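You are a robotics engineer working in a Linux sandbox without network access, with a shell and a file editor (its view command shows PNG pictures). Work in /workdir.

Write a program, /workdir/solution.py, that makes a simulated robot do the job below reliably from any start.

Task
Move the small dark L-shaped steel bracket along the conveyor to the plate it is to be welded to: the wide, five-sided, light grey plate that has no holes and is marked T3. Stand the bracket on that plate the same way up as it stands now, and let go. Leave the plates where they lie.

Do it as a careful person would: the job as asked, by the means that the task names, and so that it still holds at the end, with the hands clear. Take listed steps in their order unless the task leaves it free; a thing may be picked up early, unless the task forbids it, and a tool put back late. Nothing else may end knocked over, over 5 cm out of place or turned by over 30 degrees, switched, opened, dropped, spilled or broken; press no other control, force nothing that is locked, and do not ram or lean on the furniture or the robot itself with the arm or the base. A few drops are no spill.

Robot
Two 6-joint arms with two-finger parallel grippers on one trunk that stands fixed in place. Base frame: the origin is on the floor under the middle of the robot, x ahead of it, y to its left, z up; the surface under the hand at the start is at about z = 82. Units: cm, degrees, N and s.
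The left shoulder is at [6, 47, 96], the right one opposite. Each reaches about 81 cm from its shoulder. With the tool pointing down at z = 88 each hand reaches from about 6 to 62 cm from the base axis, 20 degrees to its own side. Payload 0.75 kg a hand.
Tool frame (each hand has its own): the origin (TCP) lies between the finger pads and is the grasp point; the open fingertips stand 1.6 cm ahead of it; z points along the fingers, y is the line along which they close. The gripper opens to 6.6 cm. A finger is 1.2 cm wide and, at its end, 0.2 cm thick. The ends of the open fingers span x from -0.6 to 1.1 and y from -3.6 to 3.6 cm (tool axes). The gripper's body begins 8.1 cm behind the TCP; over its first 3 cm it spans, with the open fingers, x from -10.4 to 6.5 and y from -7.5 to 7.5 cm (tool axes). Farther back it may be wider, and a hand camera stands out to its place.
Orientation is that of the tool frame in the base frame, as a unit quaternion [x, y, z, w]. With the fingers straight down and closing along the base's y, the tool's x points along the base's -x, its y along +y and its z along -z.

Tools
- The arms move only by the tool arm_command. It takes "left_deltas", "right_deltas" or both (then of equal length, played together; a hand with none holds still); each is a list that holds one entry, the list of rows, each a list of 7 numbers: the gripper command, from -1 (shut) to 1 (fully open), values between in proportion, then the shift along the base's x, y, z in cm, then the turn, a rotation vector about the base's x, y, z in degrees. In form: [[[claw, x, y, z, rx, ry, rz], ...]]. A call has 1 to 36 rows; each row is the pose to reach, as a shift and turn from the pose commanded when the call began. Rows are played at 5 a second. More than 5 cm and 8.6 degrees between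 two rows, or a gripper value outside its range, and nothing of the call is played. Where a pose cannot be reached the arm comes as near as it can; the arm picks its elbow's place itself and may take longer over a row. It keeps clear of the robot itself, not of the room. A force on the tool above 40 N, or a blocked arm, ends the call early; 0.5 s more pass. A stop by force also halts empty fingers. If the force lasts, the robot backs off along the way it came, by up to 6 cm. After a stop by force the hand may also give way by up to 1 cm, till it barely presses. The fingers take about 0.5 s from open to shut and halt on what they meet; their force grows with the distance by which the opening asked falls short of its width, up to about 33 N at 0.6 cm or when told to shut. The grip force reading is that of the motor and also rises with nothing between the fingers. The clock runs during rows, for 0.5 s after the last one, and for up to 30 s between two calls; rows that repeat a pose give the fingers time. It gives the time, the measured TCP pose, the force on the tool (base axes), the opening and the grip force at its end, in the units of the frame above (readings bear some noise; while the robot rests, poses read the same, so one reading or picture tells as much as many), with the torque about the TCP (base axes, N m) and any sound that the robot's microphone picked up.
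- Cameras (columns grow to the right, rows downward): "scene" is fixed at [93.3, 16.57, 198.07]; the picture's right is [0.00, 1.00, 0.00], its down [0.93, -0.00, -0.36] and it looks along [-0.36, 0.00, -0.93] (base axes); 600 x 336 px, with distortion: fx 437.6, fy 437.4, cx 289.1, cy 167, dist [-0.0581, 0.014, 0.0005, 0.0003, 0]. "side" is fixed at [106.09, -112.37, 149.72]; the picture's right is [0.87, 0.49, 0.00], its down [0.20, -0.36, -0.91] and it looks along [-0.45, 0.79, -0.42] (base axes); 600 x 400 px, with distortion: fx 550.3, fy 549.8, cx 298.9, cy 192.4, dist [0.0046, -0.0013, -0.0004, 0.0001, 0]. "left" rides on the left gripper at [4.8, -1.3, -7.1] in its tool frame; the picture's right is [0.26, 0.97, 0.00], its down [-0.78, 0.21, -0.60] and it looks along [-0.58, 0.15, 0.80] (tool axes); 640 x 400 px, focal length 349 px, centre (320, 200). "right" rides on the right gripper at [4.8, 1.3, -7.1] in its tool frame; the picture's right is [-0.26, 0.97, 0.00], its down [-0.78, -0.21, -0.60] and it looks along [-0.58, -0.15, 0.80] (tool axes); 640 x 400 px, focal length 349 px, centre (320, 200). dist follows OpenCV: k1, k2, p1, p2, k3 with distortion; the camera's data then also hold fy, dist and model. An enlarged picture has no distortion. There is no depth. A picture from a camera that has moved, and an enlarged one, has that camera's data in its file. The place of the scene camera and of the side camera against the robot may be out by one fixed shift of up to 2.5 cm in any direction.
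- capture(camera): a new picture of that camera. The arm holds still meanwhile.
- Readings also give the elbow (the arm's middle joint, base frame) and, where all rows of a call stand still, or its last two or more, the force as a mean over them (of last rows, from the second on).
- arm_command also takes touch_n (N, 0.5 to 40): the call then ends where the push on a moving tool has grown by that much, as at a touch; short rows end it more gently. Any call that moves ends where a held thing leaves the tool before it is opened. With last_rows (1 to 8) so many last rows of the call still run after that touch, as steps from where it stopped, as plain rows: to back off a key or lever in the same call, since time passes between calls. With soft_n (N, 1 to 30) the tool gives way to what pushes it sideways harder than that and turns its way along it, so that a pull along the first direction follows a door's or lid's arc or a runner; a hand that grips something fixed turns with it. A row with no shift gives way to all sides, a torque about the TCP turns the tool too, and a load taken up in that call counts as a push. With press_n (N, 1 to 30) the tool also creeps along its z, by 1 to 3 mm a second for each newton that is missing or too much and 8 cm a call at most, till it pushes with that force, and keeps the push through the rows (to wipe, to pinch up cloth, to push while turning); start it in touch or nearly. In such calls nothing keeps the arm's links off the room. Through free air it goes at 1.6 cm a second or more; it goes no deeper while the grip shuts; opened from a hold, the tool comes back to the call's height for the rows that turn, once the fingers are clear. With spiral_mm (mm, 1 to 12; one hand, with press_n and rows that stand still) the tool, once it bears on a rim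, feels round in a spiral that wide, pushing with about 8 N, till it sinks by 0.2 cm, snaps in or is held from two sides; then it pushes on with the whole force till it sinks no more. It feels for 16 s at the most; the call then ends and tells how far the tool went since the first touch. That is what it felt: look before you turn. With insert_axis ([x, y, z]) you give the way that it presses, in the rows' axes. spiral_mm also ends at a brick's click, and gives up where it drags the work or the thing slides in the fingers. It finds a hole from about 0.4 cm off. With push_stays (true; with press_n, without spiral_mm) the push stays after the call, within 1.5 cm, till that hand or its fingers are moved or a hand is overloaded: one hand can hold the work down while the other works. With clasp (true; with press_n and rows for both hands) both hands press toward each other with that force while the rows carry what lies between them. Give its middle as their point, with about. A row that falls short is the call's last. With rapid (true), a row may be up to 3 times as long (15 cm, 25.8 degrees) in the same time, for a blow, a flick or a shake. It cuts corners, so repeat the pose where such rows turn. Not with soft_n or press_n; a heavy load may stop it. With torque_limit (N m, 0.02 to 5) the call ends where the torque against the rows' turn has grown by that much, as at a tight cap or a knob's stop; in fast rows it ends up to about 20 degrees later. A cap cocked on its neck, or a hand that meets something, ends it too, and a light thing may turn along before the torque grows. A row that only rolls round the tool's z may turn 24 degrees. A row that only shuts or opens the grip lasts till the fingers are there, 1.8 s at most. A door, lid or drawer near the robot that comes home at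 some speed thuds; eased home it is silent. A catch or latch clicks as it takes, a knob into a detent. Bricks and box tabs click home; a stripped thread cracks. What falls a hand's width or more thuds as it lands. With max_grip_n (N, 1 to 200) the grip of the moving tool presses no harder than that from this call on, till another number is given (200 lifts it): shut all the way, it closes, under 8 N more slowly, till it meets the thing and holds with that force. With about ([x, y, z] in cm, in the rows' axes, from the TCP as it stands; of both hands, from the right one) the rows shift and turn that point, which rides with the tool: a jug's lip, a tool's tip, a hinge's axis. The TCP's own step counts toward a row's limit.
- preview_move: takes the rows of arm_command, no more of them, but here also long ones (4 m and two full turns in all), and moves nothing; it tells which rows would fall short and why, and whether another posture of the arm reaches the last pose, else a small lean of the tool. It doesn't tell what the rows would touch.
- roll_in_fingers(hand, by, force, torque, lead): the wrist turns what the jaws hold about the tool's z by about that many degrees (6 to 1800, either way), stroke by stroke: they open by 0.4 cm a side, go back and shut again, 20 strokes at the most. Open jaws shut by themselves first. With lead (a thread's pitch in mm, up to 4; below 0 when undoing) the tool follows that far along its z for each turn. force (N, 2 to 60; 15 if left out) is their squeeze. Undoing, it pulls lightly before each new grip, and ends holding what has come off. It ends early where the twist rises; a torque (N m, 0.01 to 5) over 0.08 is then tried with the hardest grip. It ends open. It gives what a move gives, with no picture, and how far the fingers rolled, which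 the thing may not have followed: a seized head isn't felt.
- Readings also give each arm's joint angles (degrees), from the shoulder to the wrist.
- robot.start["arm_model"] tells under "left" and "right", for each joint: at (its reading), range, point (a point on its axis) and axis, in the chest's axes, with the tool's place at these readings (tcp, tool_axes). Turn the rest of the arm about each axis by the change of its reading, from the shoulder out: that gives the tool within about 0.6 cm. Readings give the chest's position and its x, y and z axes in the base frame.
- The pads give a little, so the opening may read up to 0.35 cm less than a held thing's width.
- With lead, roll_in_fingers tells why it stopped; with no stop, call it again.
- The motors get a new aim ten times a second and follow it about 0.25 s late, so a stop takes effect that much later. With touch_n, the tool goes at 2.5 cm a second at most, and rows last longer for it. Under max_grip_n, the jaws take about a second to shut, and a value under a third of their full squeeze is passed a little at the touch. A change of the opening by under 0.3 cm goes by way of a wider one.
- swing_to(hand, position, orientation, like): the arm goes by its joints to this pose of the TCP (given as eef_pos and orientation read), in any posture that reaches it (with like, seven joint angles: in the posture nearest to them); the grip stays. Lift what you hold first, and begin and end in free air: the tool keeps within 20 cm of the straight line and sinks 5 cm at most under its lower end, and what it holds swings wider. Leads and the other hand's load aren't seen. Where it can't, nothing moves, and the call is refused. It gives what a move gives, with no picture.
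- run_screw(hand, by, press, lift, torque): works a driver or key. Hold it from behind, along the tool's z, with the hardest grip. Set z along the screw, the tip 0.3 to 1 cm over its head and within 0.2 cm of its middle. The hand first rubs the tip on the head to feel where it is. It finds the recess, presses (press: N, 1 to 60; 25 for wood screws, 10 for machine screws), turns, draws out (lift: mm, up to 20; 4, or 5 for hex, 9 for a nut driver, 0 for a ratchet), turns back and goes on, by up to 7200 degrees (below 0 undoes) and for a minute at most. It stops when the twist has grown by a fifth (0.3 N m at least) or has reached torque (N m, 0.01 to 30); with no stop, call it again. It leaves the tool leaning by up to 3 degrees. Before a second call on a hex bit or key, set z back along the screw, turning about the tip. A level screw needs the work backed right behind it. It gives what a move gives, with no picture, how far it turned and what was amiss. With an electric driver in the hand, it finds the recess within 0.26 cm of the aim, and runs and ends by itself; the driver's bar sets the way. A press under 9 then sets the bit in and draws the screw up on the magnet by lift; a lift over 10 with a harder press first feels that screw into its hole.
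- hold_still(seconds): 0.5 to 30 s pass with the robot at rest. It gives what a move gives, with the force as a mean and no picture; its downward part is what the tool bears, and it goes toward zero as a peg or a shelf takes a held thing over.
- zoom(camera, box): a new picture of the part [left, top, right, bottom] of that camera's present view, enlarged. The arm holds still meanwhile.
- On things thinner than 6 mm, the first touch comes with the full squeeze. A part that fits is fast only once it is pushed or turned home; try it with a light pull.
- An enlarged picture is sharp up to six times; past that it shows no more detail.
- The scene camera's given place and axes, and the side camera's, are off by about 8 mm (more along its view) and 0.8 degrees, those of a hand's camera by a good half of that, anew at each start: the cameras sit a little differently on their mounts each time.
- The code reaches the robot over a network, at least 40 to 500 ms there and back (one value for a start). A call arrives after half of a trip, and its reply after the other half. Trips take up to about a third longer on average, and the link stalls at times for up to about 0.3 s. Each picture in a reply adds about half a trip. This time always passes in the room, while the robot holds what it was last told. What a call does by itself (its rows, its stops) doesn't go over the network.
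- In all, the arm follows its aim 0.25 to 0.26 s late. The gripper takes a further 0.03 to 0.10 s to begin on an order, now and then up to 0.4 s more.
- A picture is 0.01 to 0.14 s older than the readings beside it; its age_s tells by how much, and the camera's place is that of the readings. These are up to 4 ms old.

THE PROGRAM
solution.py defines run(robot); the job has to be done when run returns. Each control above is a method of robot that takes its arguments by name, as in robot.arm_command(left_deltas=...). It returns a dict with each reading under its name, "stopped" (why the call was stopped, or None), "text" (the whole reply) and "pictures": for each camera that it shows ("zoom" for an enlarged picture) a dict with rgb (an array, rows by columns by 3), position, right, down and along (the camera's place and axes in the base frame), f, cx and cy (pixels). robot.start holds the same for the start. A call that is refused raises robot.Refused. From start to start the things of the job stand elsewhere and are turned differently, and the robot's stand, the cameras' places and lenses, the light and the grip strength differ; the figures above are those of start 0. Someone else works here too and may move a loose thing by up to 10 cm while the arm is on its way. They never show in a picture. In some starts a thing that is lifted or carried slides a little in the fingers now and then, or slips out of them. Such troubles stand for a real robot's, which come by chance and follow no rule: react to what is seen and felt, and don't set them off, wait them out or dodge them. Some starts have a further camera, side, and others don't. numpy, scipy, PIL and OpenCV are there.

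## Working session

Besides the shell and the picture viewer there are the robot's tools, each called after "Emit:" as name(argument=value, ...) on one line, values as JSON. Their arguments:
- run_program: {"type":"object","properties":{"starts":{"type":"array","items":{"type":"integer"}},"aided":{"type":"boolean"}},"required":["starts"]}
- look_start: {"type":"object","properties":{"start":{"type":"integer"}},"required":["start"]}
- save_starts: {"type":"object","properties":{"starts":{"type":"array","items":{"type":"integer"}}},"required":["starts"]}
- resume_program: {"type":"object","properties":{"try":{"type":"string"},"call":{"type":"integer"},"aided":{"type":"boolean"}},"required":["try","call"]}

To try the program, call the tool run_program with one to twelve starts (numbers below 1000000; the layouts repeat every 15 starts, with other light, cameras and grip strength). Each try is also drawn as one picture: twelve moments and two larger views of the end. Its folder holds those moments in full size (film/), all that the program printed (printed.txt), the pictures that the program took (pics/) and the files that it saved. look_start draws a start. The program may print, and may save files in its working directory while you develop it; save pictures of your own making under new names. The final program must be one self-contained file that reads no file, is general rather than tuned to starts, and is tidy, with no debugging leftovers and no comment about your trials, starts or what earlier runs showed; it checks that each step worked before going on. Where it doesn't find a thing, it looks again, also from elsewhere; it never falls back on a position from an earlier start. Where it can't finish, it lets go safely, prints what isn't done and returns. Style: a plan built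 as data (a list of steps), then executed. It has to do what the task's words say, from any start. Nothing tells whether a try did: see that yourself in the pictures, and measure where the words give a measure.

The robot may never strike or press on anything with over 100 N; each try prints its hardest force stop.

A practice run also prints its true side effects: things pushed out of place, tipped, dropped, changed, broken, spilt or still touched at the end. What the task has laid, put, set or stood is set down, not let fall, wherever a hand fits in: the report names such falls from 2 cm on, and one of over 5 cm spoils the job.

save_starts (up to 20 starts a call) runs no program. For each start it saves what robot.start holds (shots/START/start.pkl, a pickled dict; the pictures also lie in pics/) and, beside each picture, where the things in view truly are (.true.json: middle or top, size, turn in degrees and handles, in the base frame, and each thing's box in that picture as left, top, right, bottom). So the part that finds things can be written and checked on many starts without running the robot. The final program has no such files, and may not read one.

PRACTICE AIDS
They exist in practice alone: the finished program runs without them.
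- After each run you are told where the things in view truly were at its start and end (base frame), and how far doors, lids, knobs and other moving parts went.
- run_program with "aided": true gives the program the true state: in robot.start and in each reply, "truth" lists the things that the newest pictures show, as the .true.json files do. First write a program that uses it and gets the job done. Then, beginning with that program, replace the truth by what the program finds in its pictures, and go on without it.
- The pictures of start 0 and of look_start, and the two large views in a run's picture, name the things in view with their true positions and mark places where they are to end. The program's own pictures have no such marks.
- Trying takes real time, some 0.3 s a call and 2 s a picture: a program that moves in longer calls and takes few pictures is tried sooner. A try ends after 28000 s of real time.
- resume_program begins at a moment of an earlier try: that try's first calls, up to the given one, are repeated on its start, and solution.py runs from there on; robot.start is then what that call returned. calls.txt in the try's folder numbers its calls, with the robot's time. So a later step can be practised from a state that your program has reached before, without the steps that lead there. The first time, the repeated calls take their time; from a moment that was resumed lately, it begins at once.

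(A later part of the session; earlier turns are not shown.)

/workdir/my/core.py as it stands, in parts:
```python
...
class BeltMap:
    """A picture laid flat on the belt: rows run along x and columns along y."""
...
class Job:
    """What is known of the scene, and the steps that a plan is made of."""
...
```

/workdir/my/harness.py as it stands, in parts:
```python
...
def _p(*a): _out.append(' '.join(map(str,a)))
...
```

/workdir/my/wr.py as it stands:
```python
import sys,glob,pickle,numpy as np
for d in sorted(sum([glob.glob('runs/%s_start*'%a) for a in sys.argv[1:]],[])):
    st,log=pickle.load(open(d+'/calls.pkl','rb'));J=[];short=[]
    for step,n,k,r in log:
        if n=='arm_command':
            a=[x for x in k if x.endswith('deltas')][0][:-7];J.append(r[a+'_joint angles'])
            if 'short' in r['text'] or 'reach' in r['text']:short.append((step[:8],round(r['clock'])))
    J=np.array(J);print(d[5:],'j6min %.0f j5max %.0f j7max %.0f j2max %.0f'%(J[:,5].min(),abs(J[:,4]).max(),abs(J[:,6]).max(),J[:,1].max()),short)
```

Emit:
run_program(starts=[0,2,10,11,15,17,25,30,32,45,47,6], aided=true)

```text
start 0: the program ran to its end; ended at 175 s after 100 calls; force stops 0; side effects: none; picture: runs/015_start0/film.png
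truly, at the start (base frame, cm): angle cleat middle [56.0, 7.6, 85.0], turned 38.0 degrees; corner tab plate middle [59.7, -25.5, 82.3], turned -49.0 degrees; wire brush middle [74.5, 50.5, 84.0], turned 180.0 degrees
truly, at the end (base frame, cm): angle cleat middle [57.9, -26.0, 85.6], turned -43.0 degrees; corner tab plate middle [59.7, -25.5, 82.3], turned -49.0 degrees; narrow bright flat bar middle [57.4, -71.4, 82.3], turned 126.0 degrees
Setback: could not straddle its upright leg: the bracket is no longer under the hand
Done: the bracket stands on the plate and the hands are clear.

start 2: the program ran to its end; ended at 118 s after 72 calls; force stops 0; side effects: none; picture: runs/015_start2/film.png
truly, at the start (base frame, cm): angle cleat middle [55.2, 4.4, 85.0], turned 8.0 degrees; corner tab plate middle [64.7, -25.5, 82.3], turned -49.0 degrees
truly, at the end (base frame, cm): angle cleat middle [61.8, -24.6, 85.6], turned -50.0 degrees; corner tab plate middle [64.7, -25.5, 82.3], turned -49.0 degrees; narrow bright flat bar middle [62.4, -71.4, 82.3], turned 126.0 degrees
Done: the bracket stands on the plate and the hands are clear.

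start 10: the program ran to its end; ended at 157 s after 111 calls; force stops 0; side effects: none; picture: runs/015_start10/film.png
truly, at the start (base frame, cm): angle cleat middle [54.6, 11.7, 85.0], turned -17.0 degrees; corner tab plate middle [59.7, -25.5, 82.3], turned -49.0 degrees; wire brush middle [74.5, 62.1, 84.0], turned 180.0 degrees
truly, at the end (base frame, cm): angle cleat middle [57.0, -25.7, 85.6], turned -53.0 degrees; corner tab plate middle [59.7, -25.5, 82.3], turned -49.0 degrees; narrow bright flat bar middle [57.4, -71.4, 82.3], turned 126.0 degrees
Done: the bracket stands on the plate and the hands are clear.

start 11: the program ran to its end; ended at 195 s after 103 calls; force stops 0; side effects: none; picture: runs/015_start11/film.png
truly, at the start (base frame, cm): angle cleat middle [51.6, 22.0, 85.0], turned -35.0 degrees; corner tab plate middle [59.7, -20.5, 82.3], turned -49.0 degrees; wire brush middle [74.5, 77.2, 84.0], turned 180.0 degrees
truly, at the end (base frame, cm): angle cleat middle [57.0, -19.6, 85.6], turned -33.0 degrees; corner tab plate middle [59.7, -20.5, 82.3], turned -49.0 degrees; narrow bright flat bar middle [57.4, -66.4, 82.3], turned 126.0 degrees
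Setback: could not look at the bracket from the left hand: the bracket is not where it was seen
Done: the bracket stands on the plate and the hands are clear.

start 15: the program ran to its end; ended at 155 s after 97 calls; force stops 0; side effects: none; picture: runs/015_start15/film.png
truly, at the start (base frame, cm): angle cleat middle [56.0, 7.6, 85.0], turned 38.0 degrees; corner tab plate middle [59.7, -25.5, 82.3], turned -49.0 degrees; wire brush middle [74.5, 50.5, 84.0], turned 180.0 degrees
truly, at the end (base frame, cm): angle cleat middle [57.5, -25.1, 85.6], turned -42.0 degrees; corner tab plate middle [59.7, -25.5, 82.3], turned -49.0 degrees; narrow bright flat bar middle [57.4, -71.4, 82.3], turned 126.0 degrees
Setback: could not look at the bracket from the left hand: the hand sees the bracket elsewhere
Done: the bracket stands on the plate and the hands are clear.

start 17: the program ran to its end; ended at 103 s after 71 calls; force stops 0; side effects: none; picture: runs/015_start17/film.png
truly, at the start (base frame, cm): angle cleat middle [55.2, 4.4, 85.0], turned 8.0 degrees; corner tab plate middle [64.7, -25.5, 82.3], turned -49.0 degrees
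truly, at the end (base frame, cm): angle cleat middle [62.2, -26.2, 85.6], turned -38.0 degrees; corner tab plate middle [64.7, -25.5, 82.3], turned -49.0 degrees; narrow bright flat bar middle [62.4, -71.4, 82.3], turned 126.0 degrees
Done: the bracket stands on the plate and the hands are clear.

start 25: the program ran to its end; ended at 168 s after 112 calls; force stops 0; side effects: none; picture: runs/015_start25/film.png
truly, at the start (base frame, cm): angle cleat middle [54.6, 11.7, 85.0], turned -17.0 degrees; corner tab plate middle [59.7, -25.5, 82.3], turned -49.0 degrees
truly, at the end (base frame, cm): angle cleat middle [57.0, -25.8, 85.6], turned -54.0 degrees; corner tab plate middle [59.7, -25.5, 82.3], turned -49.0 degrees; narrow bright flat bar middle [57.4, -71.4, 82.3], turned 126.0 degrees
Done: the bracket stands on the plate and the hands are clear.

start 30: the program ran to its end; ended at 190 s after 120 calls; force stops 0; side effects: none; picture: runs/015_start30/film.png
truly, at the start (base frame, cm): angle cleat middle [56.0, 7.6, 85.0], turned 38.0 degrees; corner tab plate middle [59.7, -25.5, 82.3], turned -49.0 degrees
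truly, at the end (base frame, cm): angle cleat middle [57.6, -24.8, 85.6], turned -53.0 degrees; corner tab plate middle [59.7, -25.5, 82.3], turned -49.0 degrees; narrow bright flat bar middle [57.4, -71.4, 82.3], turned 126.0 degrees
Setback: could not look at the bracket from the left hand: the bracket is not where it was seen
Done: the bracket stands on the plate and the hands are clear.

start 32: the program ran to its end; ended at 179 s after 121 calls; force stops 0; side effects: none; picture: runs/015_start32/film.png
truly, at the start (base frame, cm): angle cleat middle [55.2, 4.4, 85.0], turned 8.0 degrees; corner tab plate middle [64.7, -25.5, 82.3], turned -49.0 degrees
truly, at the end (base frame, cm): angle cleat middle [62.3, -24.7, 85.6], turned -50.0 degrees; corner tab plate middle [64.7, -25.5, 82.3], turned -49.0 degrees; narrow bright flat bar middle [62.4, -71.4, 82.3], turned 126.0 degrees
Setback: could not look at the bracket from the right hand: the bracket is not where it was seen
Done: the bracket stands on the plate and the hands are clear.

start 45: the program ran to its end; ended at 162 s after 110 calls; force stops 0; side effects: none; picture: runs/015_start45/film.png
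truly, at the start (base frame, cm): angle cleat middle [56.0, 7.6, 85.0], turned 38.0 degrees; corner tab plate middle [59.7, -25.5, 82.3], turned -49.0 degrees; wire brush middle [74.5, 50.5, 84.0], turned 180.0 degrees
truly, at the end (base frame, cm): angle cleat middle [57.4, -25.4, 85.6], turned -53.0 degrees; corner tab plate middle [59.7, -25.5, 82.3], turned -49.0 degrees; narrow bright flat bar middle [57.4, -71.4, 82.3], turned 126.0 degrees
Done: the bracket stands on the plate and the hands are clear.

start 47: the program ran to its end; ended at 246 s after 148 calls; force stops 0; side effects: none; picture: runs/015_start47/film.png
truly, at the start (base frame, cm): angle cleat middle [55.2, 4.4, 85.0], turned 8.0 degrees; corner tab plate middle [64.7, -25.5, 82.3], turned -49.0 degrees
truly, at the end (base frame, cm): angle cleat middle [61.6, -25.4, 85.6], turned -49.0 degrees; corner tab plate middle [64.7, -25.5, 82.3], turned -49.0 degrees; narrow bright flat bar middle [62.4, -71.4, 82.3], turned 126.0 degrees
Setback: could not look at the bracket from the left hand: the bracket is not where it was seen
Setback: could not carry it: the bracket has slid to the fingertips
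Setback: could not carry it: the bracket has slid to the fingertips
Done: the bracket stands on the plate and the hands are clear.

start 6: the program ran to its end; ended at 166 s after 113 calls; force stops 0; side effects: none; picture: runs/015_start6/film.png
truly, at the start (base frame, cm): angle cleat middle [58.7, 28.4, 85.0], turned 59.0 degrees; corner tab plate middle [59.7, -20.5, 82.3], turned -49.0 degrees
truly, at the end (base frame, cm): angle cleat middle [57.9, -19.3, 85.6], turned -35.0 degrees; corner tab plate middle [59.7, -20.5, 82.3], turned -49.0 degrees; narrow bright flat bar middle [57.4, -66.4, 82.3], turned 126.0 degrees
Done: the bracket stands on the plate and the hands are clear.
```

```bash
cd /workdir && python3 my/stats.py 015; python3 my/wr.py 015; grep -H -B1 "!! Setback" runs/015*/out.txt | cut -c6-190; grep -H -E "^(FORCE|slide it)" runs/015*/out.txt | cut -c6- | tr '\n' ';'
```

```text
015_start0 afar 4 0.94/0.00 hand 0.81 near [0.09, 0.63, 0.67] hold 0.84 slid 1 tcpz 3.3 F 27.0 r 55.2 h 1.1..3.5 tilt 1 rel [(85.1, 1), (85.6, 0)] ['-90 -50 -10', '-90 -40 10', '90 20 0']
015_start10 afar 4 0.96/0.00 hand 0.89 near [0.81, 0.82, 0.83] hold 0.82 slid 1 tcpz 3.4 F 26.0 r 52.9 h 1.6..3.9 tilt 2 rel [(85.0, 0), (85.0, 0), (85.6, 0)] ['-90 -60 10', '-90 -20 0', '90 30 0']
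015_start11 afar 5 0.96/0.53 hand 0.31 near [0.81, 0.83, 0.86] hold 0.88 slid 0 tcpz 3.9 F 25.0 r 55.1 h 1.8..3.8 tilt 3 rel [(85.0, 0), (85.6, 0)] ['90 -20 0', '90 30 0']
015_start15 afar 4 0.93/0.00 hand 0.78 near [0.75, 0.79, 0.81] hold 0.83 slid 1 tcpz 3.7 F 27.0 r 52.4 h 0.9..3.9 tilt 3 rel [(85.0, 0), (85.6, 0)] ['-90 -40 0', '90 30 0']
015_start17 afar 3 0.94/0.00 hand 0.78 near [0.75, 0.76, 0.78] hold 0.77 slid 4 tcpz 3.8 F 29.0 r 54.9 h 1.3..4.1 tilt 3 rel [(85.0, 0), (85.6, 0)] ['90 50 -30', '90 40 0']
015_start2 afar 3 0.93/0.00 hand 0.82 near [0.75, 0.77, 0.8] hold 0.86 slid 0 tcpz 3.6 F 30.0 r 54.1 h 1.1..4.1 tilt 2 rel [(85.0, 1), (85.6, 0)] ['90 60 -20', '90 40 0']
015_start25 afar 4 0.94/0.00 hand 0.9 near [0.8, 0.84, 0.85] hold 0.88 slid 0 tcpz 3.7 F 28.0 r 53.6 h 1.6..3.8 tilt 3 rel [(85.0, 0), (85.0, 0), (85.6, 0)] ['-90 -50 10', '-90 -20 0', '90 30 0']
015_start30 afar 6 0.96/0.41 hand 0.37 near [0.7, 0.71, 0.74] hold 0.75 slid 5 tcpz 3.7 F 27.0 r 54.0 h 1.5..3.9 tilt 4 rel [(85.0, 0), (85.1, 1), (85.6, 0)] ['-90 -60 -10', '-90 -40 10', '90 20 0']
015_start32 afar 6 0.94/0.54 hand 0.45 near [0.74, 0.77, 0.77] hold 0.89 slid 0 tcpz 3.8 F 32.0 r 54.4 h 1.0..4.1 tilt 3 rel [(85.0, 0), (85.0, 0), (85.6, 0)] ['-90 -50 0', '-90 -40 0', '90 40 -20']
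015_start45 afar 4 0.94/0.00 hand 0.84 near [0.8, 0.8, 0.8] hold 0.77 slid 2 tcpz 3.7 F 28.0 r 53.0 h 1.8..4.0 tilt 2 rel [(85.0, 0), (85.0, 0), (85.6, 0)] ['-90 -60 -20', '-90 -30 0', '90 20 0']
015_start47 afar 8 0.94/0.44 hand 0.38 near [0.72, 0.75, 0.77] hold 0.79 slid 3 tcpz 7.0 F 30.0 r 53.6 h 0.0..4.0 tilt 3 rel [(85.0, 0), (85.6, 0)] ['-90 -50 20', '-90 -40 0', '-90 -40 0', '90 30 -10']
015_start6 afar 4 0.96/0.00 hand 0.82 near [0.67, 0.67, 0.68] hold 0.8 slid 2 tcpz 3.7 F 25.0 r 51.6 h 1.7..3.8 tilt 2 rel [(85.0, 0), (85.0, 1), (85.6, 0)] ['-90 -60 -20', '-90 -20 0', '90 30 0']
015_start0 j6min 23 j5max 81 j7max 104 j2max 50 []
015_start10 j6min 30 j5max 72 j7max 134 j2max 46 []
015_start11 j6min 36 j5max 36 j7max 123 j2max 41 []
015_start15 j6min 20 j5max 39 j7max 72 j2max 43 []
015_start17 j6min 26 j5max 78 j7max 95 j2max 52 []
015_start2 j6min 27 j5max 96 j7max 120 j2max 52 []
015_start25 j6min 31 j5max 62 j7max 123 j2max 47 []
015_start30 j6min 22 j5max 109 j7max 127 j2max 53 []
015_start32 j6min 32 j5max 73 j7max 110 j2max 45 []
015_start45 j6min 35 j5max 104 j7max 135 j2max 40 []
015_start47 j6min 22 j5max 81 j7max 101 j2max 48 []
015_start6 j6min 35 j5max 110 j7max 142 j2max 37 []
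015_start0/out.txt-bracket_from_near 0.09 [56.7 10.6 84.7] y38 t3 true ([55.9, 0.6, 85.0], 42.0, 0)
015_start0/out.txt:!! Setback: could not straddle its upright leg: the bracket is no longer under the hand

015_start11/out.txt-bracket_from_hand 0.31 [47.3 23.5 85.2] y137 t5 true ([50.1, 29.6, 85.0], -41.0, 0)
015_start11/out.txt:!! Setback: could not look at the bracket from the left hand: the bracket is not where it was seen

015_start15/out.txt-bracket_from_hand 0.78 [57.1 6.1 84.8] y38 t1 true ([56.0, 7.6, 85.0], 38.0, 0)
015_start15/out.txt:!! Setback: could not look at the bracket from the left hand: the hand sees the bracket elsewhere

015_start30/out.txt-bracket_from_hand 0.37 [62.6 1.1 84.6] y-171 t2 true ([64.1, 2.3, 85.0], 39.0, 0)
015_start30/out.txt:!! Setback: could not look at the bracket from the left hand: the bracket is not where it was seen

015_start32/out.txt-bracket_from_hand 0.45 [48.7 -1.8 85.4] y-178 t4 true ([53.8, -1.1, 85.0], 1.0, 0)
015_start32/out.txt:!! Setback: could not look at the bracket from the right hand: the bracket is not where it was seen

015_start47/out.txt-bracket_from_hand 0.38 [58.3 5.6 84.6] y-171 t2 true ([63.7, 6.7, 85.0], 12.0, 0)
015_start47/out.txt:!! Setback: could not look at the bracket from the left hand: the bracket is not where it was seen

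015_start47/out.txt-HOLD 0.85 tcp [-2.5 -0.3 6.7] [53.9 8.1 84.5] y21 t2 gap -0.2 true ([54.1, 8.7, 85.0], 22.0, 0)
015_start47/out.txt:!! Setback: could not carry it: the bracket has slid to the fingertips

015_start47/out.txt-HOLD 0.79 tcp [-2.6 0. 7.] [46.7 0. 84.6] y1 t2 gap -0.3 true ([47.0, 0.2, 85.0], 1.0, 0)
015_start47/out.txt:!! Setback: could not carry it: the bracket has slid to the fingertips
015_start0/out.txt:FORCE 50 left;015_start10/out.txt:FORCE 60 left;015_start10/out.txt:slide it nearer;015_start11/out.txt:FORCE 50 left;015_start15/out.txt:FORCE 50 left;015_start17/out.txt:FORCE 50 right;015_start17/out.txt:slide it nearer;015_start2/out.txt:FORCE 60 right;015_start2/out.txt:slide it nearer;015_start25/out.txt:FORCE 50 left;015_start25/out.txt:slide it nearer;015_start30/out.txt:FORCE 50 left;015_start30/out.txt:slide it nearer;015_start32/out.txt:FORCE 50 left;015_start32/out.txt:slide it nearer;015_start45/out.txt:FORCE 60 left;015_start45/out.txt:slide it nearer;015_start47/out.txt:FORCE 60 left;015_start47/out.txt:slide it nearer;015_start6/out.txt:FORCE 60 left;015_start6/out.txt:slide it nearer;
```

View /workdir/runs/015_start47/film.png

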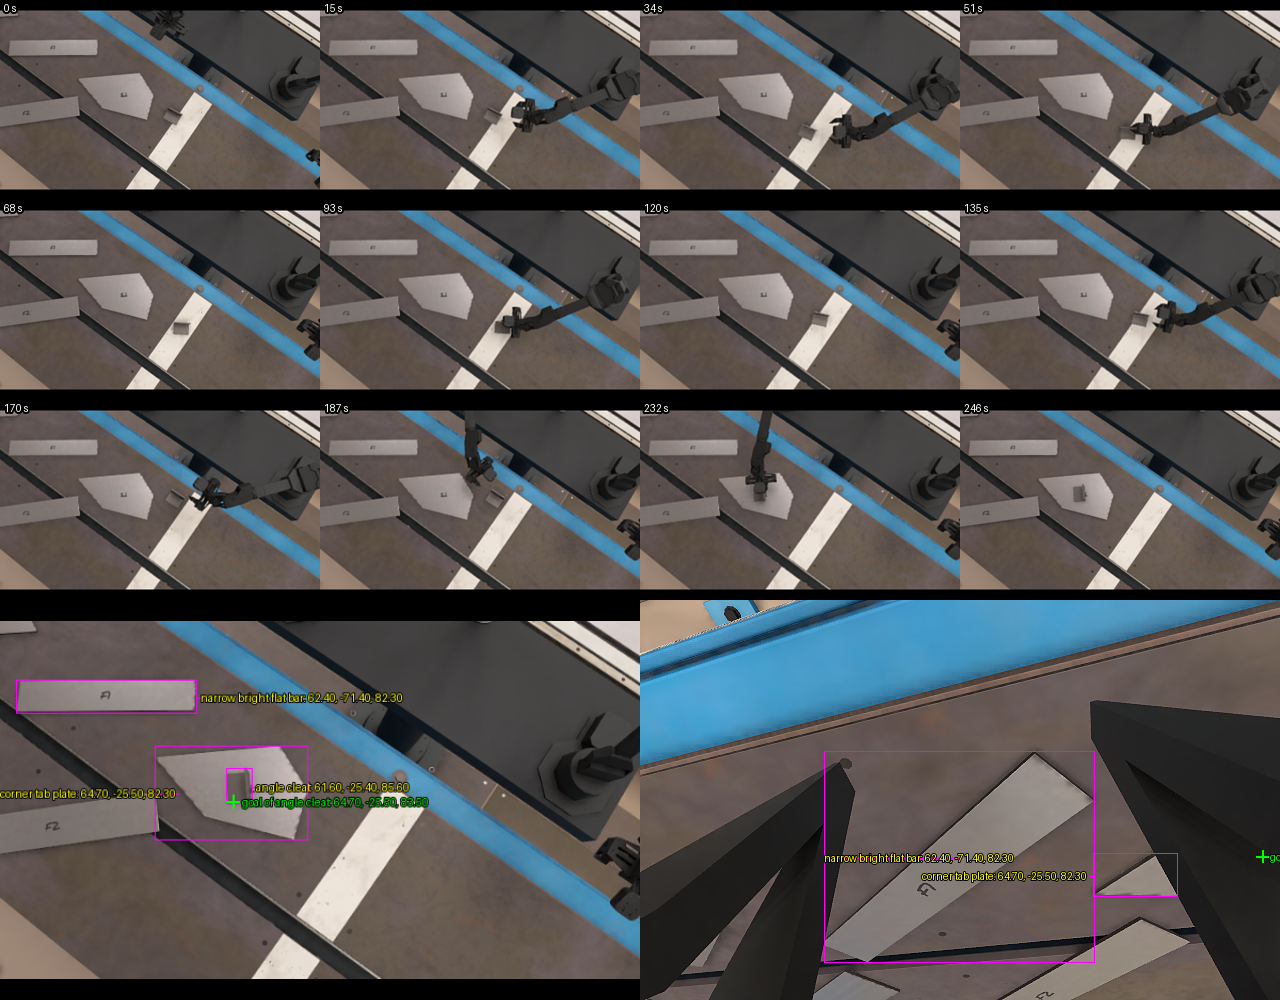

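```bash
cd /workdir && cat > my/force.py <<'E'

_lo=Job.lookouts
import inspect as _in
def lookouts(s):
    k=int(round(abs(s.robot.start['left_eef_pos'][0]+s.robot.start['right_eef_pos'][1])*100))%3
    who=_in.stack()[1].function
    for c,v in _lo(s):
        if c=='scene' and (who=='find_bracket')==(k!=0):
            s.belt=BeltMap(v);_p('BLIND',who);continue
        _p('LOOKOUT',who,c)
        yield c,v
Job.lookouts=lookouts
MAX_PLANS=3
E
cat my/core.py my/harness.py my/force.py > solution.py
```

```text
(no output)
```

Emit:
run_program(starts=[0,1,2,3,4,5,6,7,8,9], aided=true)

```text
start 0: the program ran to its end; ended at 207 s after 121 calls; force stops 0; side effects: none; picture: runs/016_start0/film.png
truly, at the start (base frame, cm): angle cleat middle [56.0, 7.6, 85.0], turned 38.0 degrees; corner tab plate middle [59.7, -25.5, 82.3], turned -49.0 degrees; wire brush middle [74.5, 50.5, 84.0], turned 180.0 degrees
truly, at the end (base frame, cm): angle cleat middle [57.1, -22.0, 85.6], turned -42.0 degrees; corner tab plate middle [59.7, -25.5, 82.3], turned -49.0 degrees; narrow bright flat bar middle [57.4, -71.4, 82.3], turned 126.0 degrees
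Setback: could not look at the bracket from the left hand: the hand sees the bracket elsewhere
Done: the bracket stands on the plate and the hands are clear.

start 1: the program ran to its end; ended at 156 s after 102 calls; force stops 0; side effects: none; picture: runs/016_start1/film.png
truly, at the start (base frame, cm): angle cleat middle [39.3, 20.7, 85.0], turned 70.0 degrees; corner tab plate middle [59.7, -25.5, 82.3], turned -49.0 degrees
truly, at the end (base frame, cm): angle cleat middle [57.7, -27.7, 85.6], turned -46.0 degrees; corner tab plate middle [59.7, -25.5, 82.3], turned -49.0 degrees; narrow bright flat bar middle [57.4, -71.4, 82.3], turned 126.0 degrees
Setback: could not straddle its upright leg: the bracket is no longer under the hand
Done: the bracket stands on the plate and the hands are clear.

start 2: the program ran to its end; ended at 139 s after 91 calls; force stops 0; side effects: none; picture: runs/016_start2/film.png
truly, at the start (base frame, cm): angle cleat middle [55.2, 4.4, 85.0], turned 8.0 degrees; corner tab plate middle [64.7, -25.5, 82.3], turned -49.0 degrees
truly, at the end (base frame, cm): angle cleat middle [61.4, -24.0, 85.6], turned -50.0 degrees; corner tab plate middle [64.7, -25.5, 82.3], turned -49.0 degrees; narrow bright flat bar middle [62.4, -71.4, 82.3], turned 126.0 degrees
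Done: the bracket stands on the plate and the hands are clear.

start 3: the program ran to its end; ended at 198 s after 113 calls; force stops 0; side effects: none; picture: runs/016_start3/film.png
truly, at the start (base frame, cm): angle cleat middle [42.3, 19.4, 85.0], turned 23.0 degrees; corner tab plate middle [64.7, -25.5, 82.3], turned -49.0 degrees
truly, at the end (base frame, cm): angle cleat middle [62.2, -25.1, 85.6], turned -50.0 degrees; corner tab plate middle [64.7, -25.5, 82.3], turned -49.0 degrees; narrow bright flat bar middle [62.4, -71.4, 82.3], turned 126.0 degrees
Setback: could not look at the bracket from the left hand: the hand sees the bracket elsewhere
Setback: could not straddle its upright leg: the bracket is no longer under the hand
Done: the bracket stands on the plate and the hands are clear.

start 4: the program ran to its end; ended at 168 s after 103 calls; force stops 0; side effects: none; picture: runs/016_start4/film.png
truly, at the start (base frame, cm): angle cleat middle [36.8, 21.1, 85.0], turned -56.0 degrees; corner tab plate middle [59.7, -25.5, 82.3], turned -49.0 degrees
truly, at the end (base frame, cm): angle cleat middle [57.8, -25.4, 85.6], turned -51.0 degrees; corner tab plate middle [59.7, -25.5, 82.3], turned -49.0 degrees; narrow bright flat bar middle [57.4, -71.4, 82.3], turned 126.0 degrees
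Setback: could not straddle its upright leg: the bracket is no longer under the hand
Done: the bracket stands on the plate and the hands are clear.

start 5: the program ran to its end; ended at 130 s after 91 calls; force stops 0; side effects: none; picture: runs/016_start5/film.png
truly, at the start (base frame, cm): angle cleat middle [37.5, 15.5, 85.0], turned -80.0 degrees; corner tab plate middle [59.7, -25.5, 82.3], turned -49.0 degrees
truly, at the end (base frame, cm): angle cleat middle [57.8, -24.8, 85.6], turned -50.0 degrees; corner tab plate middle [59.7, -25.5, 82.3], turned -49.0 degrees; narrow bright flat bar middle [57.4, -71.4, 82.3], turned 126.0 degrees
Done: the bracket stands on the plate and the hands are clear.

start 6: the program ran to its end; ended at 132 s after 94 calls; force stops 0; side effects: none; picture: runs/016_start6/film.png
truly, at the start (base frame, cm): angle cleat middle [58.7, 28.4, 85.0], turned 59.0 degrees; corner tab plate middle [59.7, -20.5, 82.3], turned -49.0 degrees
truly, at the end (base frame, cm): angle cleat middle [55.2, -18.4, 85.6], turned -34.0 degrees; corner tab plate middle [59.7, -20.5, 82.3], turned -49.0 degrees; narrow bright flat bar middle [57.4, -66.4, 82.3], turned 126.0 degrees
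Done: the bracket stands on the plate and the hands are clear.

start 7: the program ran to its end; ended at 133 s after 94 calls; force stops 0; side effects: none; picture: runs/016_start7/film.png
truly, at the start (base frame, cm): angle cleat middle [39.5, 20.9, 85.0], turned -159.0 degrees; corner tab plate middle [59.7, -30.5, 82.3], turned -49.0 degrees
truly, at the end (base frame, cm): angle cleat middle [58.3, -29.9, 85.6], turned -52.0 degrees; corner tab plate middle [59.7, -30.5, 82.3], turned -49.0 degrees; narrow bright flat bar middle [57.4, -76.4, 82.3], turned 126.0 degrees
Done: the bracket stands on the plate and the hands are clear.

start 8: the program ran to its end; ended at 213 s after 158 calls; force stops 0; side effects: none; picture: runs/016_start8/film.png
truly, at the start (base frame, cm): angle cleat middle [45.2, 33.6, 85.0], turned 37.0 degrees; corner tab plate middle [59.7, -25.5, 82.3], turned -49.0 degrees
truly, at the end (base frame, cm): angle cleat middle [57.8, -29.1, 85.6], turned -47.0 degrees; corner tab plate middle [59.7, -25.5, 82.3], turned -49.0 degrees; narrow bright flat bar middle [57.4, -71.4, 82.3], turned 126.0 degrees
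Setback: could not straddle its upright leg: the bracket is no longer under the hand
Setback: could not straddle its upright leg: the fingers did not come to the middle of the upright leg
Done: the bracket stands on the plate and the hands are clear.

start 9: the program ran to its end; ended at 172 s after 110 calls; force stops 0; side effects: none; picture: runs/016_start9/film.png
truly, at the start (base frame, cm): angle cleat middle [36.9, 14.3, 85.0], turned -49.0 degrees; corner tab plate middle [59.7, -30.5, 82.3], turned -49.0 degrees
truly, at the end (base frame, cm): angle cleat middle [56.4, -29.8, 85.6], turned -49.0 degrees; corner tab plate middle [59.7, -30.5, 82.3], turned -49.0 degrees; narrow bright flat bar middle [57.4, -76.4, 82.3], turned 126.0 degrees
Setback: could not look at the bracket from the left hand: the hand sees the bracket elsewhere
Done: the bracket stands on the plate and the hands are clear.
```

```bash
cd /workdir && for d in runs/016*; do echo $d $(grep -m1 BLIND $d/out.txt) $(grep LOOKOUT $d/out.txt | grep -v scene | cut -d' ' -f3 | tr '\n' ' '); done; python3 my/stats.py 016; grep -B16 -A3 "did not come to the middle" runs/016_start8/out.txt | cut -c1-150
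```

```text
runs/016_start0 BLIND find_bracket side side side side side
runs/016_start1 BLIND find_bracket side side side side
runs/016_start2 BLIND find_bracket side side side
runs/016_start3 BLIND find_bracket side side side side side
runs/016_start4 BLIND find_bracket side side side side
runs/016_start5 BLIND find_plate side side side
runs/016_start6 BLIND find_bracket side side side
runs/016_start7 BLIND find_bracket side side side
runs/016_start8 BLIND find_bracket side side left side left side side
runs/016_start9 BLIND find_plate side side side side
016_start0 afar 6 0.89/0.55 hand 0.74 near [0.71, 0.74, 0.74] hold 0.8 slid 1 tcpz 3.4 F 27.0 r 52.9 h 1.5..4.0 tilt 2 rel [(85.0, 0), (85.0, 0), (85.6, 0)] ['-90 -50 -10', '-90 -30 0', '90 20 0']
016_start1 afar 5 0.92/0.42 hand 0.91 near [0.2, 0.86, 0.87] hold 0.74 slid 4 tcpz 4.0 F 24.0 r 52.8 h 1.7..4.3 tilt 6 rel [(85.0, 0), (85.8, 4)] ['-90 -40 0', '-90 -40 0', '90 20 0']
016_start2 afar 3 0.87/0.00 hand 0.76 near [0.71, 0.77, 0.79] hold 0.86 slid 0 tcpz 3.7 F 30.0 r 53.6 h 1.0..4.0 tilt 3 rel [(85.0, 0), (85.6, 0)] ['-90 -40 10', '90 30 -10']
016_start3 afar 5 0.93/0.00 hand 0.88 near [0.79, 0.8, 0.83] hold 0.9 slid 0 tcpz 3.5 F 29.0 r 53.5 h 1.0..3.8 tilt 2 rel [(85.0, 0), (85.6, 0)] ['-90 -40 0', '-90 -40 0', '90 40 -10']
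016_start4 afar 5 0.92/0.59 hand 0.91 near [0.26, 0.8, 0.87] hold 0.84 slid 1 tcpz 3.6 F 30.0 r 52.9 h 1.6..3.7 tilt 3 rel [(85.0, 1), (85.6, 0)] ['90 -30 0', '-90 -30 0', '90 30 0']
016_start5 afar 3 0.95/0.00 hand 0.89 near [0.85, 0.89, 0.89] hold 0.85 slid 1 tcpz 3.5 F 28.0 r 51.8 h 1.6..3.8 tilt 3 rel [(85.0, 1), (85.6, 0)] ['90 -20 0', '90 30 0']
016_start6 afar 3 0.96/0.00 hand 0.86 near [0.8, 0.81, 0.82] hold 0.83 slid 1 tcpz 3.5 F 26.0 r 50.8 h 2.0..3.7 tilt 2 rel [(85.1, 2), (85.6, 0)] ['-90 -20 0', '90 30 0']
016_start7 afar 3 0.94/0.00 hand 0.83 near [0.87, 0.87, 0.88] hold 0.88 slid 0 tcpz 3.8 F 26.0 r 53.3 h 1.5..3.9 tilt 3 rel [(85.0, 0), (85.6, 0)] ['90 -20 0', '90 20 0']
016_start8 afar 27 0.87/0.53 hand 0.85 near [0.05, 0.72, 0.74] hold 0.82 slid 1 tcpz 3.9 F 25.0 r 52.7 h 1.9..3.8 tilt 3 rel [(85.1, 2), (85.6, 0)] ['-90 -30 0', '-90 -20 0', '-90 -30 0', '90 20 0']
016_start9 afar 4 0.94/0.00 hand 0.92 near [0.87, 0.89, 0.89] hold 0.87 slid 0 tcpz 3.6 F 28.0 r 53.0 h 1.3..4.3 tilt 3 rel [(85.0, 0), (85.6, 0)] ['-90 -20 0', '90 30 -10']
look at the bracket from the left hand
CHOICE 30.2 [-90 -20 0] [42. 2. 85.] y0 t0
l t=48 n=16 [39.2 43.8 99.3] lag=[-0.4 0.2 0.4] Fz=-3.2 w=6.61 r=40.5 F=12 D=33 b=76
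l t=50 n=7 [39.6 43.8 96.7] lag=[0. 0.1 0.9] Fz=6.6 w=6.61 r=39.1 F=6 D=34 b=70
bracket_from_hand 0.87 [42.7 41.8 85.6] y37 t4 true ([42.3, 43.0, 85.0], 36.0, 0)
straddle its upright leg
STYLE [-90 -20 0]
l t=53 n=10 [35.8 46.6 92.1] lag=[-0.1 -0.1 0.1] Fz=-0.7 w=6.61 r=30.6 F=13 D=30 b=56
bracket_from_near 0.82 [43.4 43. 86.2] y39 t3 true ([42.3, 43.0, 85.0], 36.0, 0)
l t=55 n=6 [37.9 45.1 90.7] lag=[-0.3 -0.1 0.4] Fz=0.8 w=6.61 r=30.7 F=11 D=32 b=48
bracket_from_near 0.81 [43. 43.2 86.1] y39 t3 true ([42.3, 43.0, 85.0], 36.0, 0)
l t=57 n=6 [39. 43.3 88.6] lag=[-0.6 0.1 0.4] Fz=1.7 w=6.61 r=30.8 F=11 D=33 b=43
bracket_from_near 0.81 [42.8 43.3 86.] y39 t3 true ([42.3, 43.0, 85.0], 36.0, 0)
l t=60 n=8 [40.1 41.7 86.9] lag=[-0.6 0.1 0.4] Fz=2.3 w=6.61 r=31.2 F=10 D=35 b=39
l t=61 n=4 [41. 41.5 86.5] lag=[-0.3 -0. 0.5] Fz=3.1 w=6.61 r=31.3 F=5 D=35 b=36
bracket_from_near 0.72 [41.2 45. 86.] y39 t3 true ([42.3, 43.0, 85.0], 36.0, 0)
!! Setback: could not straddle its upright leg: the fingers did not come to the middle of the upright leg
l t=64 n=9 [39.7 43. 94.9] lag=[-0.3 -0.1 -0.6] Fz=-9.7 w=6.61 r=34.1 F=10 D=34 b=54
move the hands clear
l t=66 n=7 [35.5 43.3 101.6] lag=[-0.3 -0.1 -0.4] Fz=-8.7 w=6.61 r=35.4 F=9 D=30 b=70
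```

```bash
cd /workdir && sed -i "s/if c=='scene' and (who=='find_bracket')==(k!=0):/if c=='side': continue\n        if c=='scene' and (who=='find_bracket')==(k!=0):/" my/force.py && cat my/core.py my/harness.py my/force.py > solution.py && python3 -c "import solution"
```

```text
(no output)
```

Emit:
run_program(starts=[0,2,5,9,7,12], aided=true)

```text
start 0: the program ran to its end; ended at 271 s after 207 calls; force stops 0; side effects: none; picture: runs/017_start0/film.png
truly, at the start (base frame, cm): angle cleat middle [56.0, 7.6, 85.0], turned 38.0 degrees; corner tab plate middle [59.7, -25.5, 82.3], turned -49.0 degrees; wire brush middle [74.5, 50.5, 84.0], turned 180.0 degrees
truly, at the end (base frame, cm): angle cleat middle [42.3, -0.5, 85.0], turned 0.0 degrees; corner tab plate middle [59.7, -25.5, 82.3], turned -49.0 degrees
Setback: could not look at the bracket from the right hand: the bracket is not where it was seen
Setback: could not look at the bracket from the right hand: the bracket is not where it was seen
Setback: could not look at the bracket from the right hand: the bracket is not where it was seen
Not done: the bracket does not stand on the plate as asked (could not look at the bracket from the right hand: the bracket is not where it was seen).

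start 2: the program ran to its end; ended at 137 s after 110 calls; force stops 0; side effects: none; picture: runs/017_start2/film.png
truly, at the start (base frame, cm): angle cleat middle [55.2, 4.4, 85.0], turned 8.0 degrees; corner tab plate middle [64.7, -25.5, 82.3], turned -49.0 degrees
truly, at the end (base frame, cm): angle cleat middle [55.2, 4.4, 85.0], turned 8.0 degrees; corner tab plate middle [64.7, -25.5, 82.3], turned -49.0 degrees; narrow bright flat bar middle [62.4, -71.4, 82.3], turned 126.0 degrees
Setback: could not straddle its upright leg: the bracket is no longer under the hand
Setback: could not straddle its upright leg: the bracket is no longer under the hand
Setback: could not straddle its upright leg: the bracket is no longer under the hand
Not done: the bracket does not stand on the plate as asked (could not straddle its upright leg: the bracket is no longer under the hand).

start 5: the program ran to its end; ended at 339 s after 225 calls; force stops 1, the hardest at 40 N; side effects: far tab was pushed out of place; picture: runs/017_start5/film.png
truly, at the start (base frame, cm): angle cleat middle [37.5, 15.5, 85.0], turned -80.0 degrees; corner tab plate middle [59.7, -25.5, 82.3], turned -49.0 degrees
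truly, at the end (base frame, cm): angle cleat middle [62.2, -16.7, 85.0], turned -38.0 degrees; corner tab plate middle [55.3, -28.3, 82.3], turned -40.0 degrees; narrow bright flat bar middle [57.4, -71.4, 82.3], turned 126.0 degrees
Setback: could not see that the plate has not moved: stopped in row 6 (right hand): the force on the tool passed its limit at 40 N (the readings are from after the stop); the commanded pose is now the measured one
Setback: could not see that the plate has not moved: the bracket is out of the right arm's reach
Setback: the bracket or the plate is out of reach
Not done: the bracket does not stand on the plate as asked (the bracket or the plate is out of reach).

start 9: the program ran to its end; ended at 335 s after 207 calls; force stops 0; side effects: none; picture: runs/017_start9/film.png
truly, at the start (base frame, cm): angle cleat middle [36.9, 14.3, 85.0], turned -49.0 degrees; corner tab plate middle [59.7, -30.5, 82.3], turned -49.0 degrees
truly, at the end (base frame, cm): angle cleat middle [68.6, -14.8, 85.0], turned -50.0 degrees; corner tab plate middle [59.7, -30.5, 82.3], turned -49.0 degrees; narrow bright flat bar middle [57.4, -76.4, 82.3], turned 126.0 degrees
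Setback: could not look at the bracket from the left hand: the hand sees the bracket elsewhere
Setback: could not straddle its upright leg: the bracket is no longer under the hand
Done: the bracket stands on the plate and the hands are clear.

start 7: the program ran to its end; ended at 212 s after 200 calls; force stops 0; side effects: none; picture: runs/017_start7/film.png
truly, at the start (base frame, cm): angle cleat middle [39.5, 20.9, 85.0], turned -159.0 degrees; corner tab plate middle [59.7, -30.5, 82.3], turned -49.0 degrees
truly, at the end (base frame, cm): angle cleat middle [42.4, 4.3, 85.0], turned -13.0 degrees; corner tab plate middle [59.7, -30.5, 82.3], turned -49.0 degrees
Setback: could not look at the bracket from the right hand: the hand sees the bracket elsewhere
Setback: could not look at the bracket from the right hand: the hand sees the bracket elsewhere
Setback: could not straddle its upright leg: the bracket is no longer under the hand
Not done: the bracket does not stand on the plate as asked (could not straddle its upright leg: the bracket is no longer under the hand).

start 12: the program ran to its end; ended at 200 s after 191 calls; force stops 0; side effects: none; picture: runs/017_start12/film.png
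truly, at the start (base frame, cm): angle cleat middle [48.0, 33.0, 85.0], turned -41.0 degrees; corner tab plate middle [59.7, -25.5, 82.3], turned -49.0 degrees
truly, at the end (base frame, cm): angle cleat middle [41.0, 2.2, 85.0], turned -16.0 degrees; corner tab plate middle [59.7, -25.5, 82.3], turned -49.0 degrees; narrow bright flat bar middle [57.4, -71.4, 82.3], turned 126.0 degrees
Setback: could not straddle its upright leg: the bracket is no longer under the hand
Setback: could not look at the bracket from the left hand: the hand sees the bracket elsewhere
Setback: could not straddle its upright leg: the bracket is no longer under the hand
Not done: the bracket does not stand on the plate as asked (could not straddle its upright leg: the bracket is no longer under the hand).
```

```bash
cd /workdir && for s in 0 2 7 12; do echo == $s; grep -E "^(LOOKOUT|bracket_from|!!)" runs/017_start$s/out.txt | awk '!($1=="bracket_from_afar" && $2<0.7)' | grep -v find_plate | cut -c1-120 | head -24; done; for s in 5 9; do echo == $s;  grep -E "^(LOOKOUT find_plate|CHOICE|!!)" runs/017_start$s/out.txt | cut -c1-120| head -24; done
```

```text
== 0
LOOKOUT find_bracket left
LOOKOUT find_bracket left
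LOOKOUT find_bracket left
bracket_from_afar 0.89 [55.7 6. 85.5] y36 t2 true ([56.0, 7.6, 85.0], 38.0, 0)
bracket_from_hand 0.87 [56.1 7.4 85.4] y38 t2 true ([56.0, 7.6, 85.0], 38.0, 0)
bracket_from_near 0.76 [56.1 7.7 85.5] y38 t3 true ([56.0, 7.6, 85.0], 38.0, 0)
bracket_from_near 0.78 [56.1 7.5 85.4] y38 t3 true ([56.0, 7.6, 85.0], 38.0, 0)
bracket_from_near 0.76 [55.9 7.6 85.5] y38 t2 true ([56.0, 7.6, 85.0], 38.0, 0)
bracket_from_near 0.81 [55.9 7.5 85.3] y38 t2 true ([56.0, 7.6, 85.0], 38.0, 0)
LOOKOUT find_bracket left
LOOKOUT find_bracket left
LOOKOUT find_bracket left
bracket_from_afar 0.75 [33.9 13.4 85.3] y-1 t7 true ([42.3, -0.5, 85.0], 0.0, 0)
bracket_from_hand 0.59 [33. 9. 85.8] y3 t17 true ([42.3, -0.5, 85.0], 0.0, 0)
!! Setback: could not look at the bracket from the right hand: the bracket is not where it was seen
LOOKOUT find_bracket left
LOOKOUT find_bracket left
LOOKOUT find_bracket left
bracket_from_afar 0.75 [33.8 13.5 85.2] y-1 t8 true ([42.3, -0.5, 85.0], 0.0, 0)
bracket_from_afar 0.75 [33.8 13.6 85.7] y-1 t8 true ([42.3, -0.5, 85.0], 0.0, 0)
bracket_from_hand 0.51 [33.1 9.1 85.7] y2 t18 true ([42.3, -0.5, 85.0], 0.0, 0)
!! Setback: could not look at the bracket from the right hand: the bracket is not where it was seen
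LOOKOUT find_bracket left
LOOKOUT find_bracket left
== 2
LOOKOUT find_bracket left
LOOKOUT find_bracket left
bracket_from_afar 0.75 [40. 15.3 85.3] y-1 t8 true ([55.2, 4.4, 85.0], 8.0, 0)
bracket_from_hand 0.67 [39.7 14. 85.] y-1 t8 true ([55.2, 4.4, 85.0], 8.0, 0)
bracket_from_near 0.59 [38.5 13.9 84.6] y-2 t12 true ([55.2, 4.4, 85.0], 8.0, 0)
!! Setback: could not straddle its upright leg: the bracket is no longer under the hand
LOOKOUT find_bracket left
LOOKOUT find_bracket left
bracket_from_afar 0.75 [39.9 15.3 85.6] y-1 t8 true ([55.2, 4.4, 85.0], 8.0, 0)
bracket_from_afar 0.75 [39.9 15.4 85.6] y-0 t8 true ([55.2, 4.4, 85.0], 8.0, 0)
bracket_from_hand 0.67 [39.6 14. 85.2] y-1 t8 true ([55.2, 4.4, 85.0], 8.0, 0)
bracket_from_near 0.49 [37.6 15. 85.6] y-2 t13 true ([55.2, 4.4, 85.0], 8.0, 0)
!! Setback: could not straddle its upright leg: the bracket is no longer under the hand
LOOKOUT find_bracket left
LOOKOUT find_bracket left
bracket_from_afar 0.75 [40. 15.3 85.6] y-0 t8 true ([55.2, 4.4, 85.0], 8.0, 0)
bracket_from_afar 0.75 [40. 15.2 85.4] y-0 t8 true ([55.2, 4.4, 85.0], 8.0, 0)
bracket_from_hand 0.68 [39.6 14. 85.3] y-1 t7 true ([55.2, 4.4, 85.0], 8.0, 0)
bracket_from_near 0.60 [39.4 14.4 85.2] y-2 t7 true ([55.2, 4.4, 85.0], 8.0, 0)
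!! Setback: could not straddle its upright leg: the bracket is no longer under the hand
!! Not done: the bracket does not stand on the plate as asked (could not straddle its upright leg: the bracket is no lon
== 7
LOOKOUT find_bracket left
LOOKOUT find_bracket left
bracket_from_afar 0.91 [38.1 17.4 86.7] y-162 t6 true ([39.5, 20.9, 85.0], -159.0, 0)
bracket_from_hand 0.84 [38.6 19.2 85.9] y-159 t5 true ([39.5, 20.9, 85.0], -159.0, 0)
bracket_from_near 0.87 [38.6 19.6 85.5] y-158 t6 true ([39.5, 20.9, 85.0], -159.0, 0)
bracket_from_near 0.88 [38.8 19.8 85.5] y-158 t5 true ([39.5, 20.9, 85.0], -159.0, 0)
bracket_from_near 0.89 [38.9 20. 85.4] y-158 t6 true ([39.5, 20.9, 85.0], -159.0, 0)
bracket_from_near 0.92 [39. 20.3 85.4] y-158 t6 true ([39.5, 20.9, 85.0], -159.0, 0)
LOOKOUT find_bracket left
LOOKOUT find_bracket left
LOOKOUT find_bracket left
bracket_from_afar 0.74 [31.7 5. 85.5] y-0 t6 true ([42.4, 4.3, 85.0], -13.0, 0)
LOOKOUT find_bracket left
bracket_from_afar 0.91 [39.1 0.7 86.1] y-17 t5 true ([42.4, 4.3, 85.0], -13.0, 0)
bracket_from_hand 0.94 [42.7 4.7 85.1] y-13 t3 true ([42.4, 4.3, 85.0], -13.0, 0)
!! Setback: could not look at the bracket from the right hand: the hand sees the bracket elsewhere
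LOOKOUT find_bracket left
LOOKOUT find_bracket left
LOOKOUT find_bracket left
bracket_from_afar 0.75 [31.7 4.7 84.8] y-0 t7 true ([42.4, 4.3, 85.0], -13.0, 0)
bracket_from_hand 0.66 [29.2 2. 82.9] y-179 t15 true ([42.4, 4.3, 85.0], -13.0, 0)
!! Setback: could not look at the bracket from the right hand: the hand sees the bracket elsewhere
LOOKOUT find_bracket left
LOOKOUT find_bracket left
== 12
LOOKOUT find_bracket left
bracket_from_afar 0.87 [49.1 33. 85.2] y-41 t3 true ([48.0, 33.0, 85.0], -41.0, 0)
bracket_from_hand 0.95 [48. 33.1 85.1] y-40 t1 true ([48.0, 33.0, 85.0], -41.0, 0)
bracket_from_near 0.94 [48.2 33.4 85.] y-40 t1 true ([48.0, 33.0, 85.0], -41.0, 0)
bracket_from_near 0.93 [48.2 33.4 85.] y-40 t1 true ([48.0, 33.0, 85.0], -41.0, 0)
bracket_from_near 0.95 [48.3 33.4 85.] y-40 t1 true ([48.0, 33.0, 85.0], -41.0, 0)
bracket_from_near 0.95 [48.2 33.4 85.1] y-40 t1 true ([48.0, 33.0, 85.0], -41.0, 0)
LOOKOUT find_bracket left
LOOKOUT find_bracket left
LOOKOUT find_bracket left
bracket_from_afar 0.76 [34.9 13.8 85.8] y2 t7 true ([41.0, 2.2, 85.0], -16.0, 0)
bracket_from_hand 0.62 [34. 10.3 85.6] y-4 t5 true ([41.0, 2.2, 85.0], -16.0, 0)
bracket_from_near 0.55 [33.5 7.8 85.7] y-3 t11 true ([41.0, 2.2, 85.0], -16.0, 0)
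!! Setback: could not straddle its upright leg: the bracket is no longer under the hand
LOOKOUT find_bracket left
LOOKOUT find_bracket left
LOOKOUT find_bracket left
bracket_from_afar 0.76 [34.8 13.8 85.8] y2 t7 true ([41.0, 2.2, 85.0], -16.0, 0)
bracket_from_afar 0.75 [34.9 13.7 85.4] y2 t7 true ([41.0, 2.2, 85.0], -16.0, 0)
bracket_from_hand 0.71 [28.8 16. 86.8] y-179 t3 true ([41.0, 2.2, 85.0], -16.0, 0)
!! Setback: could not look at the bracket from the left hand: the hand sees the bracket elsewhere
LOOKOUT find_bracket left
LOOKOUT find_bracket left
LOOKOUT find_bracket left
== 5
LOOKOUT find_plate left
LOOKOUT find_plate left
LOOKOUT find_plate left
LOOKOUT find_plate left
CHOICE 43.1 [90 -20 0] [42. 2. 85.] y-15 t0
LOOKOUT find_plate left
LOOKOUT find_plate left
LOOKOUT find_plate left
CHOICE 457.5 [90 40 -30] [69.5 -19. 85.6] y-50 t0
CHOICE 80.5 [90 40 -30] [59.5 -27.4 85.6] y-50 t0
!! Setback: could not see that the plate has not moved: stopped in row 6 (right hand): the force on the tool passed its 
LOOKOUT find_plate left
LOOKOUT find_plate left
LOOKOUT find_plate left
CHOICE 478.5 [90 50 10] [61. -21.5 85.6] y-51 t3
LOOKOUT find_plate left
LOOKOUT find_plate left
LOOKOUT find_plate left
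CHOICE 1087.4 [90 40 -40] [70.3 -15.4 85.6] y-50 t0
!! Setback: could not see that the plate has not moved: the bracket is out of the right arm's reach
LOOKOUT find_plate left
LOOKOUT find_plate left
LOOKOUT find_plate left
CHOICE 436.5 [90 60 10] [62.6 -18.7 85.2] y-50 t1
== 9
LOOKOUT find_plate left
LOOKOUT find_plate left
LOOKOUT find_plate left
LOOKOUT find_plate left
CHOICE 44.9 [-90 -30 0] [44. 0. 85.] y0 t0
!! Setback: could not look at the bracket from the left hand: the hand sees the bracket elsewhere
LOOKOUT find_plate left
LOOKOUT find_plate left
LOOKOUT find_plate left
CHOICE 45.0 [-90 -30 0] [44. 0. 85.] y0 t0
CHOICE 46.6 [-90 -20 0] [42. 2. 85.] y0 t0
LOOKOUT find_plate left
LOOKOUT find_plate left
LOOKOUT find_plate left
LOOKOUT find_plate left
CHOICE 21.5 [90 30 0] [61.2 -23.3 85.6] y-50 t0
!! Setback: could not straddle its upright leg: the bracket is no longer under the hand
LOOKOUT find_plate left
LOOKOUT find_plate left
LOOKOUT find_plate left
CHOICE 41.5 [-90 -30 10] [44. 0. 85.] y0 t0
CHOICE 116.2 [-90 -20 0] [42. 2. 85.] y0 t0
LOOKOUT find_plate left
LOOKOUT find_plate left
```

```bash
cd /workdir && cat > my/lk.py <<'E'
import sys,pickle,numpy as np,cv2
ims=[]
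for d,key,n in (('017_start5','find the plate',8),('017_start0','find the bracket',4)):
    st,log=pickle.load(open('runs/%s/calls.pkl'%d,'rb'));c=0
    for step,nm,k,r in log:
        if step==key and nm=='capture' and k['camera'] in('left','right') and c<n:
            ims.append(cv2.resize(r['pictures'][k['camera']]['rgb'],(400,250)));c+=1
while len(ims)%4:ims.append(ims[0]*0)
cv2.imwrite('my/a.png',np.vstack([np.hstack(ims[i:i+4]) for i in range(0,len(ims),4)])[...,::-1])
E
python3 my/lk.py
```

```text
(no output)
```

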